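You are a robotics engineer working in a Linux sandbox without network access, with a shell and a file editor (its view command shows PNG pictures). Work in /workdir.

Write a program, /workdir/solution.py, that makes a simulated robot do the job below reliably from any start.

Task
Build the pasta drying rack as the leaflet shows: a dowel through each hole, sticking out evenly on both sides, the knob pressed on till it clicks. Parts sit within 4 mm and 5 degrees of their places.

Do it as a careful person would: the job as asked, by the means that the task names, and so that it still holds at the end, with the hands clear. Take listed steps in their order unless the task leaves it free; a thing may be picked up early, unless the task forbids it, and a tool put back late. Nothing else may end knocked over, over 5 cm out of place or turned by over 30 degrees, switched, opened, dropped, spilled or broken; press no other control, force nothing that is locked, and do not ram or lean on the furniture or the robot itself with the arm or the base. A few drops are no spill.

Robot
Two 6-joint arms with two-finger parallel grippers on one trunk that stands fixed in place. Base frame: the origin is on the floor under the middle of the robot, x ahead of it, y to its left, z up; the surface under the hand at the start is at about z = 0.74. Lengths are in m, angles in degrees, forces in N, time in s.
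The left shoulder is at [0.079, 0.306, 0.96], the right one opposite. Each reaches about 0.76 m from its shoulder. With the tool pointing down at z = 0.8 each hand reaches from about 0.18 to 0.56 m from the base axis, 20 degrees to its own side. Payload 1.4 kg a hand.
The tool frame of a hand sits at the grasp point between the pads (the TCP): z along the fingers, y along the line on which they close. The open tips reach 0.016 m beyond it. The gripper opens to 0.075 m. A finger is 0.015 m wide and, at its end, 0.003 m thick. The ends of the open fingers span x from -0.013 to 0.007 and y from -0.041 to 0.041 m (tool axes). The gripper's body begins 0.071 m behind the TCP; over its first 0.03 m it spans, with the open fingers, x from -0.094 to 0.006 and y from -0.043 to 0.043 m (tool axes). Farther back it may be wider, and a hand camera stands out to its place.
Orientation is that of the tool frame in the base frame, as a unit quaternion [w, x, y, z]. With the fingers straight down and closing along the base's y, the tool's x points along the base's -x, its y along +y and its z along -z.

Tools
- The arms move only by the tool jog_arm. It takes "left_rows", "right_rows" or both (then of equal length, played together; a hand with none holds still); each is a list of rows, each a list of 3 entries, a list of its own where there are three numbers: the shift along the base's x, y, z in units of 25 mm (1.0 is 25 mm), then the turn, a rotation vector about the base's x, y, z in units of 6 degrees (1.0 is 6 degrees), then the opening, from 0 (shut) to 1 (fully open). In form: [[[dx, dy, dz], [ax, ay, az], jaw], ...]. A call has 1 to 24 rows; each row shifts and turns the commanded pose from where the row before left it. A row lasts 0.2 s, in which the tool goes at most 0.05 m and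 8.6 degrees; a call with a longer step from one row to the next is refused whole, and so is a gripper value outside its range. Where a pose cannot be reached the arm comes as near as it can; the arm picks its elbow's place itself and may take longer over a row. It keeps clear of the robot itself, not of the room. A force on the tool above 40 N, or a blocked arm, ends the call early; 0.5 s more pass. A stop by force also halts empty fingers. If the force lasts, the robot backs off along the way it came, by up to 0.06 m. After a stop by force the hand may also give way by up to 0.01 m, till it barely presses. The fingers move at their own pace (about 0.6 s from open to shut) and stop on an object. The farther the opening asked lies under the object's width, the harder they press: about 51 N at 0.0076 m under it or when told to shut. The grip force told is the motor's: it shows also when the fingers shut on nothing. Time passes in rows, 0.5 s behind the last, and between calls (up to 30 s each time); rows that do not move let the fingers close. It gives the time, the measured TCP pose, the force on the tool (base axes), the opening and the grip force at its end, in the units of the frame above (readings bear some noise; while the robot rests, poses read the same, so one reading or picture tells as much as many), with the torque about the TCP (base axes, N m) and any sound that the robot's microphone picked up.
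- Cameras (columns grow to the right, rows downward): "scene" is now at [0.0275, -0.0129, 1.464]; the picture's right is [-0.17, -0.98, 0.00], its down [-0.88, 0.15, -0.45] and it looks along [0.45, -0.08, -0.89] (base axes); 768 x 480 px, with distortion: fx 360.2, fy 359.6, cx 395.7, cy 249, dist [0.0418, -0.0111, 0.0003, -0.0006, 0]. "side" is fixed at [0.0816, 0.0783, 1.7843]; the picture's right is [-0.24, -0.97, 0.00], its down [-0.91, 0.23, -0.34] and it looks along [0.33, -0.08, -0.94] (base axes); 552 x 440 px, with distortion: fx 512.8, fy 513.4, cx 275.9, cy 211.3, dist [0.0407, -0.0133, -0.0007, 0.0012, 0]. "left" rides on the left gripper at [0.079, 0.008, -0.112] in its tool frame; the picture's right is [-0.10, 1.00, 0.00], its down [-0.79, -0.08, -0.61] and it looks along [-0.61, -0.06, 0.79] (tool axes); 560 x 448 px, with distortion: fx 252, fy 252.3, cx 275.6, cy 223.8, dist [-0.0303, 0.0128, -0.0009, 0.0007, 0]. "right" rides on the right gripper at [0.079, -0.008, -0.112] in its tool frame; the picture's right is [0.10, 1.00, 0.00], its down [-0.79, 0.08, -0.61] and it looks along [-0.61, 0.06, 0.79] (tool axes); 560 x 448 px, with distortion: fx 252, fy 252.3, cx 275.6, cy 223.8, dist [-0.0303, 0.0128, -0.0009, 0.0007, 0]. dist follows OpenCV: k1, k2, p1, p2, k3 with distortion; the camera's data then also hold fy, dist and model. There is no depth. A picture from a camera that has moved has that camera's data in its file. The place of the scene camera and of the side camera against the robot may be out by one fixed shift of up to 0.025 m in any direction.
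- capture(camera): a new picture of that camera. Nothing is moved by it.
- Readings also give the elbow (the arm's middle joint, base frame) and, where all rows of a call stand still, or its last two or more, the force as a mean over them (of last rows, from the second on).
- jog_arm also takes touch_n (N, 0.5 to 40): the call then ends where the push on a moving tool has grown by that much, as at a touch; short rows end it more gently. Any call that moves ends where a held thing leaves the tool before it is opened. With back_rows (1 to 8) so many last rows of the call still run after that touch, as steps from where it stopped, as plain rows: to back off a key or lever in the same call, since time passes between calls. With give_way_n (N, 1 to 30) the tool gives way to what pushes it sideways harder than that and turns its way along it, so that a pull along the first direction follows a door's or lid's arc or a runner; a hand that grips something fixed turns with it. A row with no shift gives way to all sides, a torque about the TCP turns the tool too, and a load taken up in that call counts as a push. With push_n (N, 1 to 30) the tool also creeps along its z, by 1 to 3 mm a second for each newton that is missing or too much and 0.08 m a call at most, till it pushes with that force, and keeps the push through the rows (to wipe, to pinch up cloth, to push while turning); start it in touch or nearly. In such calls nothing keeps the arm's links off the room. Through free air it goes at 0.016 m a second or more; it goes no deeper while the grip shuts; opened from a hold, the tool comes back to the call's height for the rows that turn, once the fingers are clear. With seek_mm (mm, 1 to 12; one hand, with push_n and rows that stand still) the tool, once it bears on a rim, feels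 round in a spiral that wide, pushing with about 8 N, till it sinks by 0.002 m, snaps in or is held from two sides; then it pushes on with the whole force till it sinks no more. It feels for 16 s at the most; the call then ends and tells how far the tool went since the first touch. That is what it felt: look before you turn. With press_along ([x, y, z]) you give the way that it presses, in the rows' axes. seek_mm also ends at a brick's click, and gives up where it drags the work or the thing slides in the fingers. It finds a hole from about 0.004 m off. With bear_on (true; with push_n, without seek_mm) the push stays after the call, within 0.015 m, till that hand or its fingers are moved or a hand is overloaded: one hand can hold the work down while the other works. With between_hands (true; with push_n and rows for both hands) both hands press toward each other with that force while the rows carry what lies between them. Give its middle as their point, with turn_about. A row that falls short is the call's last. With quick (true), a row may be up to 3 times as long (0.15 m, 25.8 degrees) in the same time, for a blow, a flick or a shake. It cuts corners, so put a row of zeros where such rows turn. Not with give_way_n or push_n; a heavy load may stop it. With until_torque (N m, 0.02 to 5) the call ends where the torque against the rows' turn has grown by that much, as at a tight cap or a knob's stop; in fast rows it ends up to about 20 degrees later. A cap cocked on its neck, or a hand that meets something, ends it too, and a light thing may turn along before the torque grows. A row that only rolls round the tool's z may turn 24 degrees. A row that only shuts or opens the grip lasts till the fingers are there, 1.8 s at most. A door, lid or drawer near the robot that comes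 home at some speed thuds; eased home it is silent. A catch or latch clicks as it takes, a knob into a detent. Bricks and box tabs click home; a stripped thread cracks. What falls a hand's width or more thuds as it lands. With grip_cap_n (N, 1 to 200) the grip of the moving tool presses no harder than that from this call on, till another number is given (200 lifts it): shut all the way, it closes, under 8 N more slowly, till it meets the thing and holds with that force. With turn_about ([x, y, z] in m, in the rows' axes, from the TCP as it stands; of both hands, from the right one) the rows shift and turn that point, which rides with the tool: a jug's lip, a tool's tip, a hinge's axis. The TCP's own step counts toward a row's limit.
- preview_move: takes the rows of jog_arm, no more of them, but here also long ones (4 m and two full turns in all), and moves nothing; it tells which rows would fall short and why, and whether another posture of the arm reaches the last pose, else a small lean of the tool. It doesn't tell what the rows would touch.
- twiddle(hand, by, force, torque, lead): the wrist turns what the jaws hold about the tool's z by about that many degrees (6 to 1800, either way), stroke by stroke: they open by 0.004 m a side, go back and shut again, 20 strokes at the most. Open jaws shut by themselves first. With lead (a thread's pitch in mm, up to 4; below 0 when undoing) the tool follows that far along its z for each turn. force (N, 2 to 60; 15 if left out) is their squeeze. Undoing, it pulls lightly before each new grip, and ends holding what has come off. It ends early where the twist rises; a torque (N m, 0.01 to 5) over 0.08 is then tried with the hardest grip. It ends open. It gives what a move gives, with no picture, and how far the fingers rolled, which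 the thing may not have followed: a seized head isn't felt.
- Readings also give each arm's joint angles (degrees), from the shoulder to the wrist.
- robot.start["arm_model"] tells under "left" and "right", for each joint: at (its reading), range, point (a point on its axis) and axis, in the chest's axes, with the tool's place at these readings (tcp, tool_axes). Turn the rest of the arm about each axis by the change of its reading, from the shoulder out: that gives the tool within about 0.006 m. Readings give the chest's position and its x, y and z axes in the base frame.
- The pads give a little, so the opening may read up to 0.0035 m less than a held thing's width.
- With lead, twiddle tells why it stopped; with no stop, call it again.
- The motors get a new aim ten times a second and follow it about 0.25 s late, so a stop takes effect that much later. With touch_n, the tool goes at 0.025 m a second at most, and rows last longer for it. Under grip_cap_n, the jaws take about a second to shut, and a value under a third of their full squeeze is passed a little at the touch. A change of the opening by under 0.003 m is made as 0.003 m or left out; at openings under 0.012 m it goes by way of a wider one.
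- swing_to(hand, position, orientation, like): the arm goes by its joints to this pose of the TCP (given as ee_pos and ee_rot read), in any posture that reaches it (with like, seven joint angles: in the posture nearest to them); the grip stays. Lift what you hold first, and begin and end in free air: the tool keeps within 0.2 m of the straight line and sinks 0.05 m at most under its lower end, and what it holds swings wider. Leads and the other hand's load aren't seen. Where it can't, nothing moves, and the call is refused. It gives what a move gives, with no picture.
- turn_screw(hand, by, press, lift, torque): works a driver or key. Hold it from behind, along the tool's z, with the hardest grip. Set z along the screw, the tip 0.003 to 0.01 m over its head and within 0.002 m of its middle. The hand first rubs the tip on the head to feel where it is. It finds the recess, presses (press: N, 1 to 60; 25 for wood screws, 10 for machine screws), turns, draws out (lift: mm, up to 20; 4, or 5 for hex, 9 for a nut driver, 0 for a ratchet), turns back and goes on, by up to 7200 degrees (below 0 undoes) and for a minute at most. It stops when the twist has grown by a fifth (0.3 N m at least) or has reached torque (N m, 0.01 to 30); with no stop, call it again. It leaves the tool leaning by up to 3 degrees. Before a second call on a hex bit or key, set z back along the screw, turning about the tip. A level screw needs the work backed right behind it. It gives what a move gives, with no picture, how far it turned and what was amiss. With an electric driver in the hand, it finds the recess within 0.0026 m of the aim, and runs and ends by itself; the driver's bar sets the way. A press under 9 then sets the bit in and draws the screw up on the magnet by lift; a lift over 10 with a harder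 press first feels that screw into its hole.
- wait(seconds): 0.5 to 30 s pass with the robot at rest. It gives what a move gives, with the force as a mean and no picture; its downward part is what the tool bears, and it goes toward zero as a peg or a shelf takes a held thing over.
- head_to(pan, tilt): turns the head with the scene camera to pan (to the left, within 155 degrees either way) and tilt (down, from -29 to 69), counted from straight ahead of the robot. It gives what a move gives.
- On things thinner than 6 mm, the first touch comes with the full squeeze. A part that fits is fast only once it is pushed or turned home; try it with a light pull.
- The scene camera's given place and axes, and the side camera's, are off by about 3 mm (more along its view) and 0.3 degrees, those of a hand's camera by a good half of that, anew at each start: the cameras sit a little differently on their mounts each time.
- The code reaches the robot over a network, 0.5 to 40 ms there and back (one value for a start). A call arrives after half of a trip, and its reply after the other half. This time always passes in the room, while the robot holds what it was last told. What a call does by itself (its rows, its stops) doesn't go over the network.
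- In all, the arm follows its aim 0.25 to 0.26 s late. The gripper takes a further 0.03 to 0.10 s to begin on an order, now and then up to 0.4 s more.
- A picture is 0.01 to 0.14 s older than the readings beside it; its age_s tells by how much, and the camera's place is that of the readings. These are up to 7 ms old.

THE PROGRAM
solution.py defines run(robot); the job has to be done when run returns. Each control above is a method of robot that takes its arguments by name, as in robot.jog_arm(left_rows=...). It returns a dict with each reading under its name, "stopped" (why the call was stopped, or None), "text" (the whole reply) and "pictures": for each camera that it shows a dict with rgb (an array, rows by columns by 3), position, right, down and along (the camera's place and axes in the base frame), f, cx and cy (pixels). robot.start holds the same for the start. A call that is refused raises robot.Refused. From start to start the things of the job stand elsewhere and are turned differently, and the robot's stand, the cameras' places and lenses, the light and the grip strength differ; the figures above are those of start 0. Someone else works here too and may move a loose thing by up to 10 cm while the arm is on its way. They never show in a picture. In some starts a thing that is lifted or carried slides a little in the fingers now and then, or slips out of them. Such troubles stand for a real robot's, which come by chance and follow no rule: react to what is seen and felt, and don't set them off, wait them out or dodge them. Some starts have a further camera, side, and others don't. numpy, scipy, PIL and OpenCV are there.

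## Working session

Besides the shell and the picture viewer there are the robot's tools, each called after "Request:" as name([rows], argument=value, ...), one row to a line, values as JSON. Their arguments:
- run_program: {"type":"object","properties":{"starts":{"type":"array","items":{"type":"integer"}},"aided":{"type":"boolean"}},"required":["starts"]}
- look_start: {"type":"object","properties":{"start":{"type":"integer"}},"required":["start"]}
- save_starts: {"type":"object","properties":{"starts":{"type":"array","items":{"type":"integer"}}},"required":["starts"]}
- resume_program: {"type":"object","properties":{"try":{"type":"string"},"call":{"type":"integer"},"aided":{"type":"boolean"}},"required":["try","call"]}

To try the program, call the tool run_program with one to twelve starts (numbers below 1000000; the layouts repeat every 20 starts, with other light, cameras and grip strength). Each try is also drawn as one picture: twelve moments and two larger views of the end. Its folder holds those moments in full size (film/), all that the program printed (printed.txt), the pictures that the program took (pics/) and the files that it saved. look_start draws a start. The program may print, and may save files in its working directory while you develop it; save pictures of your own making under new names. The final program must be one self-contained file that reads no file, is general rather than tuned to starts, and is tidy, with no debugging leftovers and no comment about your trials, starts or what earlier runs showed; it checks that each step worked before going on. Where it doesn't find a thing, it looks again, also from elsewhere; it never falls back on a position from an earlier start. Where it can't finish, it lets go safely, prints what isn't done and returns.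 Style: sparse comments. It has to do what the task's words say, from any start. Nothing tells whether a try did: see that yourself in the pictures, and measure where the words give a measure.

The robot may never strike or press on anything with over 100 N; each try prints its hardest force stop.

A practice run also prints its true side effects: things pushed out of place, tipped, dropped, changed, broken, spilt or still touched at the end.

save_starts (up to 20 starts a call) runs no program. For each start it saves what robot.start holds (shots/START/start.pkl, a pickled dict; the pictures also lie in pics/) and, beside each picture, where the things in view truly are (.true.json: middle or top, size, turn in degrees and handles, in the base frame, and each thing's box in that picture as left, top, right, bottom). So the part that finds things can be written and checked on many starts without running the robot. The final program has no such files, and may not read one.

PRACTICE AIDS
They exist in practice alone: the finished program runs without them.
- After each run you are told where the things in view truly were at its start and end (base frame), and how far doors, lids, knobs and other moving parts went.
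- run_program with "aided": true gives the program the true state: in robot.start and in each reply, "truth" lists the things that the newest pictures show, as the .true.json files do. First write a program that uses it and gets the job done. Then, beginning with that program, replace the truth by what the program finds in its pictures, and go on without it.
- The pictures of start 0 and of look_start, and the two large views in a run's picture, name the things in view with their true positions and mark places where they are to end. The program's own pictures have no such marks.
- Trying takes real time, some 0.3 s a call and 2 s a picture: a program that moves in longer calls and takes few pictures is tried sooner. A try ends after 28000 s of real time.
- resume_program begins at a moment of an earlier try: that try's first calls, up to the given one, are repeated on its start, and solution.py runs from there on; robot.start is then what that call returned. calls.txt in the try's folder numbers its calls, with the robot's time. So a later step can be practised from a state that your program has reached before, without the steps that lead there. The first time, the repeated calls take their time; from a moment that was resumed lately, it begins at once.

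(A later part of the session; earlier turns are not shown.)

```bash
cd /workdir; ls; wc -l src/*.py; cat dev/mk.sh; cat src/f_job.py
```

```text
__pycache__
dev
pics
runs
shots
solution.py
src
start0
v
  131 src/a_kin.py
  481 src/b_vision.py
   96 src/c_find.py
  320 src/d_arm.py
  242 src/e_rig.py
  594 src/f_job.py
 1864 total
#!/bin/bash
# mk.sh            -> final;  mk.sh 'G.stop=5; ...' -> with dev hook
cd /workdir; cat src/[a-f]_*.py > solution.py
if [ $# -gt 0 ]; then cat dev/hook.py >> solution.py; for l in "$@"; do if [ -f "dev/$l.py" ]; then cat dev/$l.py >> solution.py; else echo "$l" >> solution.py; fi; done; fi
python -m py_compile solution.py


# ---------------------------------------------------------------- the job

HOVER, STANDOFF, EVEN = 0.05, 0.02, 0.0026
DIP = 1.6  # degrees; the loose post leans away from a push and would lock on a level dowel
LIGHT_GRIP = 4
DOWEL_SIGHTS = [(-0.003, 0), (-0.06, 0), (-0.003, -0.03)]
SEATED = shift((FOOT_HEIGHT - TENON) * Z) @ spin(Z, [90, -90])
CAPPED = shift((POST_TOP + KNOB_RADIUS) * Z) @ spin(Z, np.arange(0, 360, 15))
FOOT_RIM = np.array([[*p[:2], z, 0] for p in FOOT.rims[0] if p[2] < 0.001 for z in (0.001, 0.017)])
Plan = namedtuple('Plan', 'comfort arm body turn grasp seat')


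def threaded(k):
    """The poses of a dowel in hole k, in the post's frame."""
    along = deg(np.arctan2(*hole_axis(k)[1::-1]))
    return np.concatenate([shift(HOLES[k] * Z) @ spin(Z, along + end) @ spin(Y, DIP) @ spin(X, np.arange(-90, 91, 15))
                           for end in (0, 180)])


def off_table(T):
    """The hand's pose, raised as far as needed to keep its fingertips off the table."""
    lowest = apply(T, [[-0.011, 0, 0.016], [0.005, 0, 0.016]])[..., 2].min(-1)
    return shift(np.multiply.outer(np.maximum(TABLE + 0.001 - lowest, 0), Z)) @ T


class Job(Rig):
    def __init__(self, robot):
        super().__init__(robot)
        self.homes, self.clicked, self.first = {}, False, self.arms[0]

    # Planning

    def pick_comfort(self, arm, body):
        """By turn of the body and grasp."""
        how = HANDLING[body.shape]
        T = body.world @ how.turns[:, None] @ how.grasps
        raised = off_table(T)
        ease = arm.comfort(shift(np.outer([0, HOVER / 2, HOVER], Z)) @ raised[:, :, None], arm.obstacles([body]), how.opening)
        return ease - 500 * (raised - T)[..., 2, 3]

    def plan(self, bodies, host, seats, arms=None):
        """The most comfortable way to bring one of the bodies to one of the seats, which are in the host's frame."""
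        how, best = HANDLING[bodies[0].shape], (-np.inf, Plan(-99, *[None] * 5))
        strokes = shift(-np.outer(np.linspace(0, how.depth + STANDOFF, 5), how.way))
        path = (host.world @ seats if host else seats)[:, None] @ strokes
        others = [b for b in self.things if b not in bodies and b not in (host, self.foot) and b.parent is not self.post]
        room = 1000 * Obstacles(others + self.fixtures[1:]).distance(carried(path[:, -1], bodies[0].shape.beads)) + 10
        held = [arm for arm in self.arms if arm.load in bodies]
        for arm in held or arms or self.arms:
            if held:
                bodies, grasps, ease = [arm.load], inv(arm.load.T)[None], np.full((1, 1, 1), 30.0)
            else:
                grasps, ease = how.grasps, np.array([self.pick_comfort(arm, b) for b in bodies])
            obstacles = arm.obstacles(bodies if len(bodies) == 1 else ())
            remote = np.array([[norm(b.place - self.foot.place)] for b in bodies])
            for g in np.flatnonzero(ease.max((0, 1)) > 0):
                T = path @ grasps[g]
                fit = np.minimum(room, arm.comfort(np.concatenate([T, T[:, :1] @ shift(-0.04 * Z)], 1), obstacles, how.opening))
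                comfort = np.minimum(fit.max(), 2 * ease[..., g])
                score = 2 * np.minimum(comfort, 15) + 0.4 * (fit.max() + ease[..., g]) - 150 * remote - 99 * (comfort < 0)
                b, t = np.unravel_index(score.argmax(), score.shape)
                if score.max() > best[0]:
                    best = score.max(), Plan(comfort[b, t], arm, bodies[b], how.turns[t], grasps[g], seats[fit.argmax()])
        return best[1]

    def spare_dowels(self):
        return [d for d in self.dowels if d in self.things and d.parent is not self.post]

    def footing(self, body, T):
        """The room round a body if it lay there; the knob can be moved aside."""
        loose = [b for b in self.things if b.parent is None and b not in (body, self.knob)]
        beads = FOOT_RIM if body is self.foot else body.shape.beads
        return Obstacles(loose + self.fixtures[1:] + self.rests).distance(carried(T, beads))

    def rehearse(self, spot, first, least):
        """The least comfort of building with the foot on that spot and the hands taking turns, this one first."""
        with self.belief.supposing():
            self.knob.T = shift(-Z)
            worst = 30 if spot is self.foot.T else self.plan([self.foot], None, spot @ spin(Z, [0, 180])).comfort
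            self.foot.T = spot
            for k in range(-1, len(HOLES)):
                if worst > least:
                    plan = (self.plan([self.post], self.foot, SEATED) if k < 0 else
                            self.plan(self.spare_dowels(), self.post, threaded(k), [first.other if k % 2 else first]))
                    worst = min(worst, plan.comfort)
                    if plan.body:
                        plan.body.parent, plan.body.T = self.post if k >= 0 else self.foot, plan.seat
        return worst

    def knob_comfort(self, spot, place):
        """How well the knob could be fetched from this place with the finished rack a little nearer than that spot."""
        with self.belief.supposing():
            self.foot.T, self.knob.T = shift(0.012 * unit((place - spot)[:3, 3] * [1, 1, 0])) @ spot, place
            self.post.parent, self.post.T = self.foot, SEATED[0]
            for k, dowel in enumerate(self.dowels):
                dowel.parent, dowel.T = self.post, threaded(k)[0]
            room = 1000 * Obstacles([Body(spot, None, FOOT)]).distance(carried(place, KNOB.beads))
            return min(room, self.plan([self.knob], self.post, CAPPED).comfort) if room > 6 else -99

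    def choose_spot(self):
        """Where the foot should stand, with room for the dowels' tails, and the hand for the first dowel."""
        (near, right), (far, left) = self.area
        spots = [self.foot.T]
        for yaw in (45, 135):
            for x in np.arange(max(near + 0.085, 0.27), far, 0.01):
                row = pose(turn(Z, yaw), [[x, y, TABLE] for y in np.arange(right, left, 0.004)])
                room = self.footing(self.foot, row)
                if room.max() > 0.009:
                    spots.append(row[np.argmax(np.minimum(room, 0.03) - 0.1 * abs(row[:, 1, 3] - (left + right) / 2))])
        best = -np.inf, self.foot.T, self.arms[0]
        for spot in spots:
            bonus = 4 * (spot is self.foot.T) + 4 * (self.knob_comfort(spot, self.knob.T) > 5) - 20 * abs(spot[0, 3] - 0.4)
            for first in self.arms:
                least, most = best[0] - bonus, 18 if spot is self.foot.T else min(18, 9 + 400 * self.footing(self.foot, spot))
                comfort = min(self.rehearse(spot, first, least), most) if least < most else least
                if comfort > least:
                    best = comfort + bonus, spot, first
        return best[1:]

    # Moving parts

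    def confirm(self, arms, bodies):
        astray = self.observe([self.picture(arm) for arm in arms], bodies)
        for body in astray:
            if body.parent is None:
                self.lose(body)
        if astray:
            raise Trouble(f'the {HANDLING[astray[0].shape].name} is not where it was')

    def inspect(self, arm, body, at):
        """Look at a body from two sides."""
        Q, eyes = arm.viewpoints(at, 0.18, 0.28)
        sides, last = unit(eyes - at), unit(arm.eye.place - at)
        for _ in range(2):
            last = sides[arm.visit(Q, np.minimum(norm(sides - last, axis=1), 1) + 0.5 * sides[:, 2] - travel(Q, arm.q))]
            self.confirm([arm], [body])

    def grasp(self, arm, body, where, away):
        """Close the hand on a body, coming in against this direction; where() gives the hand's pose."""
        how = HANDLING[body.shape]
        arm.other.park()
        if self.belief.doubt(body, None, where()[:3, 3]) > 0.004:
            self.inspect(arm, body, body.place)
        arm.jaw = how.opening
        arm.go(shift(HOVER * away) @ where())
        if body.parent is None:
            self.unsettle(body, 1.5)
        self.confirm([arm], [body])
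        arm.settle(shift(0.6 * HOVER * away) @ where(), 0.002)
        self.confirm([arm], [body])
        try:
            arm.settle(where())
            arm.grip(0)
            if not -0.005 < arm.width - how.width < 0.003:
                raise Trouble(f'the {arm.side} hand missed the {how.name}')
        except Trouble:
            arm.grip(how.opening)
            arm.shift(HOVER * away)
            if body.parent is None:
                self.lose(body)
            raise
        self.homes.setdefault(body, body.T)
        self.untouched.discard(body)
        self.belief.attach(body, arm.hand)
        self.slacken(body, 1, 0.7)

    def pick(self, plan):
        plan.body.T = plan.body.T @ plan.turn
        self.homes.pop(plan.body, None)
        self.grasp(plan.arm, plan.body, lambda: off_table(plan.body.world @ plan.grasp), Z)
        plan.arm.shift(0.02 * Z, 0.01, 0)
        plan.arm.back_off()
        self.unsettle(plan.body)
        self.observe([self.picture(plan.arm), self.picture()], [plan.body])

    def put_down(self, arm, place):
        body, how = arm.load, HANDLING[arm.load.shape]
        arm.go(shift(HOVER * Z) @ place @ inv(body.T))
        self.unsettle(body)
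        self.observe([self.picture(arm), self.picture()], [body])
        arm.settle(shift(0.015 * Z) @ place @ inv(body.T), 0.002)
        arm.line(shift(-0.002 * Z) @ place @ inv(body.T), 0.005)
        body.parent, body.T = None, place
        self.belief.forget(body, spread([3, 3, 0.5], [0.1, 0.1, 2]))
        arm.grip(how.opening)
        arm.shift(HOVER * Z)
        self.confirm([arm], [body])

    def set_aside(self, arm):
        """Put what the hand holds back where it lay, or else on a free place near there."""
        body, home = arm.load, self.homes[arm.load]
        low = shift((TABLE + DOWEL_RADIUS - home[2, 3]) * Z * (body.shape is DOWEL)) @ home
        places = nudge(low, self.rng.normal(size=(2000, 6)) * [0.1, 0.1, 0, 0, 0, 0.6])
        places = np.concatenate([home[None], places[self.footing(body, places) > 0.012]])
        T, obstacles, width = places[:, None] @ inv(body.T), arm.obstacles(), HANDLING[body.shape].opening
        ease = np.minimum(arm.comfort(T, obstacles, width), arm.comfort(shift(HOVER * Z) @ T, obstacles, width, True))
        if ease.max() < 0:
            raise Trouble(f'there is no place to put the {HANDLING[body.shape].name} down')
        self.put_down(arm, places[np.argmax(np.minimum(ease, 10) - 20 * norm(gap(places, home)[:, :3], axis=1))])

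    def empty_hands(self, but=()):
        for arm in self.arms:
            if arm.load and arm.load not in but:
                self.set_aside(arm)

    def fetch(self, bodies, host, seats, rather=None):
        """Get one of the bodies into a hand so that it can reach a seat."""
        self.empty_hands(bodies)
        for _ in range(4):
            plan, held = self.plan(bodies, host, seats, rather and [rather]), [arm for arm in self.arms if arm.load in bodies]
            if plan.comfort < 3:
                plan = self.plan(bodies, host, seats)
            if held and plan.comfort > 0:
                return plan
            if held:
                self.set_aside(held[0])
            elif plan.comfort > 0:
                self.pick(plan)
        raise Trouble(f'the {HANDLING[bodies[0].shape].name} cannot be brought to its place')

    def release(self, arm, host):
        body = arm.load
        self.belief.attach(body, host)
        arm.grip(HANDLING[body.shape].opening)
        arm.shift(-0.04 * arm.T[:3, 2], 0.012)
        self.jostle()

    def watch(self, arm, points, way, poses):
        """Bring the other hand's camera to two places, at right angles round the way in and clear of these poses."""
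        eye = arm.other
        Q, places = eye.viewpoints(points, 0.15, 0.32, arm.beads(arm.joints(poses), HANDLING[arm.load.shape].opening))
        sides = unit(places - points[0])
        across = unit(np.cross(sides, way))
        worth = -3 * norm(places - points[0], axis=1) - 2 * (sides @ way + 0.2) ** 2
        for body in self.things:
            if body is not arm.load:
                at, ends = apply(inv(body.world), points[0]), apply(inv(body.world), places)
                worth -= 3 * body.shape.hides(at, ends, 0.004 * (body.shape is DOWEL))
                if body.shape is arm.load.shape:
                    worth -= 0.5 * body.shape.hides(at, 2 * at - ends, 0.007)
        angle = norm(np.cross(across[:, None], across), axis=2)
        k = eye.visit(Q, worth + (worth + 1.5 * angle).max(1, initial=-9) + 0.2 * sides[:, 2] - 0.1 * travel(Q, eye.q))
        yield
        eye.visit(Q, worth + 1.5 * angle[k] - 0.1 * travel(Q, eye.q))
        yield

    def enter(self, plan, host, sights):
        """Line the held body up with its seat and start it in; sights are points to keep in view, from the mouth."""
        arm, body, how = plan.arm, plan.body, HANDLING[plan.body.shape]
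        cameras = [arm.other, arm] if body.shape is KNOB else [arm.other]
        bodies = [body, host] + [self.foot] * (host is self.post)

        def goal(short):
            return host.world @ plan.seat @ shift(-np.multiply.outer(how.depth + short, how.way))

        def miss(short):
            return apply(goal(short), how.tip) - apply(body.world, how.tip)

        def mouth_as_seen():
            return apply(inv(arm.other.eye.world) @ goal(0), how.tip)

        def approach():
            """Bring the tip to the mouth; False if it touched the host on the way."""
            start = mouth_as_seen()
            for _ in range(7):
                arm.shift(miss(0.0025), 0.004)
                self.confirm(cameras, bodies)
                if norm(mouth_as_seen() - start) > 0.0025:
                    return False
                if norm(np.cross(miss(0.0025), way)) < 0.0008 and norm(miss(0.0025)) < 0.002:
                    break
            return True

        def line_up():
            poses = goal(np.linspace(-how.depth, STANDOFF, 5)) @ inv(body.T)
            poses = np.concatenate([poses, poses[:1] @ shift(-0.04 * Z)])
            self.unsettle(body)
            self.jostle()
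            self.observe([self.picture(arm), self.picture()], bodies)
            self.unsettle(body, 0.7)
            for _ in self.watch(arm, apply(goal(0), how.tip) + np.array([way * a + Z * b for a, b in sights]), way, poses):
                self.confirm(cameras, bodies)
                for _ in range(2):
                    if norm(gap(goal(0), body.world)[3:]) > rad(0.7) or norm(miss(0.01)) > 0.004:
                        arm.line(goal(0.01) @ inv(body.T))
                        self.slacken(body, 0.2, 0.15)
                        self.confirm(cameras, bodies)

        def stir_in():
            t, side = np.arange(1, 21)[:, None], unit(np.cross(way, X + Z))
            stir = np.cos(1.25 * t) * side + np.sin(1.25 * t) * np.cross(way, side)
            arm.play(shift(0.00045 * t * way + 0.0005 * np.minimum(np.minimum(t, 20 - t), 3) * stir) @ arm.aim, 0)
            arm.shift(min(0.011, how.depth / 2) * way, 0.002)
            self.jostle()
            self.slacken(body, 0.2, 0.2)
            self.confirm(cameras, bodies)
            return -miss(0) @ way > min(0.008, how.depth / 2)

        arm.other.park()
        arm.go(goal(STANDOFF) @ inv(body.T))
        for _ in range(3):
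            way, start, entered = goal(0)[:3, :3] @ how.way, arm.T, False
            try:
                line_up()
                entered = approach() and stir_in()
            finally:
                if arm.load and not entered:
                    arm.shift(min(gap(start, arm.T)[:3] @ way, -0.005) * way, 0.006)
            if entered:
                return
        raise Trouble(f'the {how.name} would not go in')

    # The steps

    def get_ready(self):
        for arm in self.arms:
            arm.park()
        self.call('head_to', pan=-5, tilt=58)
        self.call('wait', seconds=0.5)

    def move(self, body, place):
        plan = self.fetch([body], None, place @ HANDLING[body.shape].turns)
        self.put_down(plan.arm, plan.seat)

    def knob_place(self, spot):
        """A free place near the knob, if possible one from which it can be fetched when the rack stands on that spot."""
        (near, right), (far, left) = self.area
        places = shift([[x, y, TABLE + KNOB_RADIUS] for x in np.arange(max(near + 0.01, 0.19), far, 0.015)
                        for y in np.arange(right, left, 0.015)])
        room = np.minimum(self.footing(self.knob, places), Obstacles([Body(spot, None, FOOT)]).distance(carried(places, KNOB.beads)))
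        places, best = places[room > 0.018], (0, None)
        for place in places[np.argsort(norm(places[:, :3, 3] - self.knob.place, axis=1))]:
            later = min(max(self.knob_comfort(spot, place), 1), 12)
            if later > best[0]:
                now = self.plan([self.knob], None, place @ HANDLING[KNOB].turns).comfort
                best = (min(later, now), place) if min(later, now) > best[0] else best
            if best[0] == 12:
                break
        return best[1]

    def draw_post_near(self):
        """From far out the post can't be taken at an angle that lets the wrist stand it upright."""
        self.empty_hands()
        grasp = self.post.world @ HANDLING[POST].grasps.reshape(4, 4, -1, 4, 4)[:, 1, 2]
        grasp = grasp[grasp[:, 2, 2].argmin()]
        places = self.post.T @ shift(-np.outer([0.06, 0.045, 0.03], Z))
        places = places[self.footing(self.post, places) > 0]
        if len(places) and max(arm.chain.margin(arm.joints(grasp)) for arm in self.arms) < 0:
            self.move(self.post, places[0])

    def place_foot(self):
        self.empty_hands()
        spot, self.first = self.choose_spot()
        if spot is self.foot.T:
            return
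        if Obstacles([Body(spot, None, FOOT)]).distance(carried(self.knob.T, KNOB.beads)) < 0.012:
            place = self.knob_place(spot)
            if place is None:
                raise Trouble('there is no room for the knob')
            self.move(self.knob, place)
        self.move(self.foot, spot)
        if norm(self.foot.place - spot[:3, 3]) > 0.01 or abs(self.foot.T[:3, 0] @ spot[:3, 1]) > 0.1:
            raise Trouble('the foot came to stand off its spot')

    def clear_knob(self):
        """Move the knob if the finished rack would bar the way to it."""
        now = self.knob_comfort(self.foot.T, self.knob.T) if self.knob.parent is None else 30
        if now < 3:
            self.empty_hands()
            place = self.knob_place(self.foot.T)
            if place is not None and self.knob_comfort(self.foot.T, place) > max(now + 3, 0):
                self.move(self.knob, place)

    def set_post(self):
        if self.post.parent is self.foot:
            return
        plan = self.fetch([self.post], self.foot, SEATED)
        arm, bodies = plan.arm, [self.post, self.foot]
        self.enter(plan, self.foot, [(-0.003, 0), (0, 0.07)])
        for _ in range(4):
            arm.shift(-0.008 * Z, 0.003)
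            self.jostle()
            self.slacken(self.post, 0.5, 0.3)
            self.confirm([arm.other], bodies)
            if gap(self.post.world, self.foot.world @ plan.seat)[2] < 0.0015:
                break
        else:
            arm.shift(0.06 * Z, 0.008)
            raise Trouble('the post sticks in the foot')
        arm.shift(gap(arm.told, arm.aim)[2] * Z)
        self.release(arm, self.foot)
        self.post.T = plan.seat
        self.belief.forget(self.post, spread([0.5, 0.5, 0.3], 1))
        self.confirm([arm.other], bodies)

    def offset(self, k):
        """The move that would leave the dowel in hole k sticking out evenly."""
        axis = self.post.world[:3, :3] @ hole_axis(k)
        return axis * ((apply(self.post.world, HOLES[k] * Z) - self.holes[k].place) @ axis)

    def steer(self, arm, k, way, short, dip):
        """The hand's move that brings the dowel this near the middle of the upright post, on a dipping line."""
        T, centre = arm.load.world, apply(self.foot.world, self.post.T[:3, 3] + HOLES[k] * Z)
        way = unit(way - rad(dip) * Z)
        R = rot(np.cross(T[:3, 0], way) * np.sign(T[:3, 0] @ way)) @ T[:3, :3]
        lean = (apply(self.post.world, HOLES[k] * Z) - centre) @ way if dip else 0
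        return arm.error(pose(R, centre + way * (lean - short)) @ inv(arm.load.T))

    def slide(self, arm, k):
        """Move the held dowel to the middle, watching whether it runs through the post or takes the rack along."""
        dowel, dip, last = self.holes[k], DIP, 0 * X
        bodies = [dowel, self.post, self.foot]
        arm.grip(0, LIGHT_GRIP)
        for _ in range(16):
            before = self.offset(k)
            way, step = unit(before * [1, 1, 0]), min(norm(before), 0.025)
            if norm(before) < (0.001 if before @ last > 0 else 0.0017):
                return arm.shift(self.steer(arm, k, way, 0, 0), 0.002)
            if way @ last <= 0:
                arm.shift(self.steer(arm, k, way, norm(before), dip), 0.004, 0)
            arm.shift(self.steer(arm, k, way, norm(before) - step, dip)[:3], 0.005)
            self.jostle()
            self.belief.loosen(self.foot, spread([200 * step, 0, 0], 0, np.c_[way, np.cross(Z, way), Z]))
            self.slacken(dowel, 0.3, 0.15)
            astray = self.observe([self.picture(arm.other)], bodies)
            lag, last = step if astray else step - (before - self.offset(k)) @ way, way
            if lag > 0.011:
                arm.shift(-lag * way, 0.005)
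                self.jostle()
                self.confirm([arm.other], bodies)
                dip, last = min(dip + 1, 4), 0 * X
        raise Trouble(f'dowel {k + 1} sticks in its hole')

    def regrip(self, k):
        """Take hold of the dowel in hole k near its longer end, with the other hand's camera watching."""
        dowel, how, d = self.holes[k], HANDLING[DOWEL], self.offset(k)
        if dowel.world[:3, 0] @ d < 0:
            dowel.T = dowel.T @ spin(Z, 180)
        grasps = (spin(X, np.arange(0, 360, 15))[:, None] @ how.grasps).reshape(-1, 4, 4)
        T = shift(np.outer([0, 0.5, 1], d)) @ (dowel.world @ grasps)[:, None]
        T = np.concatenate([T, T[:, ::2] @ shift(-HOVER * Z)], 1)
        comfort = np.array([arm.comfort(T, arm.obstacles([dowel]), how.opening) for arm in self.arms])
        a, g = np.unravel_index((comfort + 3 * T[:, 0, 2, 2] ** 2).argmax(), comfort.shape)
        if comfort[a, g] < 0:
            raise Trouble(f'dowel {k + 1} cannot be reached')
        self.grasp(self.arms[a], dowel, lambda: dowel.world @ grasps[g], -T[g, 0, :3, 2])
        return self.arms[a], T[g]

    def measure(self, cameras, dowels):
        """Look where these threaded dowels lie in their holes."""
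        for dowel in dowels:
            self.unsettle(dowel)
        self.confirm(cameras, [self.foot] + self.rack)

    def measure_row(self, row):
        """Look squarely at the dowels of one direction, from two places."""
        axis, middle = self.post.world[:3, :3] @ hole_axis(row), apply(self.post.world, HOLES[row::2].mean() * Z)
        points = middle + np.array([a * axis + b * Z for a, b in ((0, 0), (-0.145, 0.07), (0.145, 0.07), (-0.145, -0.07), (0.145, -0.07))])
        self.empty_hands()
        for arm in self.arms:
            arm.other.park()
            Q, eyes = arm.viewpoints(points, 0.25, 0.36)
            sides = unit(eyes - middle)
            arm.visit(Q, -2 * abs(sides @ axis) - abs(sides[:, 2] - 0.4) - 2 * norm(eyes - middle, axis=1))
            self.jostle()
            self.measure([arm], [d for d in self.holes[row::2] if d])

    def centre(self, k, arm, poses=None):
        """Slide the held dowel to the middle of hole k and let go; with poses, first bring up a camera clear of them."""
        dowel, way = self.holes[k], unit(self.offset(k))
        try:
            if poses is not None:
                mouth = apply(self.post.world, HOLES[k] * Z) - POST_HALF * way
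                next(self.watch(arm, mouth + [way * a + Z * b for a, b in DOWEL_SIGHTS[::2]], way, poses))
                self.confirm([arm.other], [dowel, self.post, self.foot])
            self.slide(arm, k)
        finally:
            inside = norm((dowel.place - self.post.place) @ way) < DOWEL_HALF - 0.005
            if inside and arm.load:
                self.release(arm, self.post)
            elif inside:
                self.missing.remove(dowel)
                self.holes[k], dowel.parent, dowel.T = dowel, self.post, inv(self.post.world) @ dowel.world
                self.belief.forget(dowel, spread([12, 1, 1], 1, dowel.T[:3, :3]))
            elif arm.load:
                self.holes[k] = None
                arm.shift(-0.04 * way, 0.006)
        self.measure([arm.other, None], [dowel])

    def thread(self, k, within):
        if self.holes[k] is None:
            self.clear_knob()
            plan = self.fetch(self.spare_dowels(), self.post, threaded(k), self.first.other if k % 2 else self.first)
            self.enter(plan, self.post, DOWEL_SIGHTS)
            self.holes[k] = plan.body
            self.centre(k, plan.arm)
        for _ in range(3):
            if norm(self.offset(k)) > within:
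                self.measure_row(k % 2)
            if norm(self.offset(k)) <= within:
                return
            self.centre(k, *self.regrip(k))
        raise Trouble(f'dowel {k + 1} is not in the middle')

    def uneven(self):
        return [k for k, dowel in enumerate(self.holes) if dowel is None or norm(self.offset(k)) > EVEN]

    def even_out(self):
        """Measure all dowels and set right those that have shifted."""
        for _ in range(4):
            self.measure_row(0)
            self.measure_row(1)
            if not self.uneven():
                return
            for k in self.uneven():
                self.thread(k, 0.8 * EVEN)
        raise Trouble('the dowels keep shifting')

    def press_knob(self):
        if self.clicked:
            return
        plan = self.fetch([self.knob], self.post, CAPPED)
        arm, self.sounds = plan.arm, []
        self.enter(plan, self.post, [(0.007, 0), (0.05, 0)])
        steady = arm.told
        try:
            for _ in range(14):
                if any(word in ''.join(self.sounds) for word in ('snap', 'click')):
                    self.clicked = True
                    break
                arm.bear(-3 * Z, steady)
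        finally:
            arm.shift(gap(arm.told, arm.aim), 0.008)
            if arm.load and not self.clicked:
                arm.shift(0.03 * Z, 0.006)
        if not self.clicked:
            raise Trouble('the knob did not click')
        self.release(arm, self.post)

    def attempt(self, step, *arguments):
        for tries_left in range(4, -1, -1):
            try:
                return step(*arguments)
            except Trouble:
                if not tries_left:
                    raise
            with suppress(Trouble):
                self.recover()

    def recover(self):
        self.call('wait', seconds=1.5)
        with suppress(Slipped):
            self.feel()
        for arm in self.arms:
            try:
                arm.park()
            except Trouble:
                arm.back_off()
        self.survey()

    def build(self):
        self.attempt(self.get_ready)
        self.attempt(self.survey)
        self.attempt(self.calibrate)
        self.attempt(self.furnish)
        self.attempt(self.draw_post_near)
        self.attempt(self.place_foot)
        self.attempt(self.set_post)
        for k in range(len(HOLES)):
            self.attempt(self.thread, k, 2 * EVEN)
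        self.attempt(self.even_out)
        self.attempt(self.press_knob)
        self.attempt(self.even_out)
        self.attempt(self.get_ready)

    def give_up(self, trouble):
        for step in (self.empty_hands, self.empty_hands, self.get_ready):
            with suppress(Trouble):
                step()
        undone = ['the post is not in the foot'] * (self.post.parent is not self.foot)
        undone += [f'dowel {k + 1} is uneven' if self.holes[k] else f'hole {k + 1} has no dowel' for k in self.uneven()]
        undone += ['the knob is not on'] * (self.knob.parent is not self.post)
        undone += [f'the {arm.side} hand found no safe place to let go' for arm in self.arms if arm.load]
        print(f'Stopped because {trouble}. Not done: {"; ".join(undone) or "the last check"}.')


def run(robot):
    job = Job(robot)
    try:
        job.build()
    except Trouble as trouble:
        job.give_up(trouble)
```

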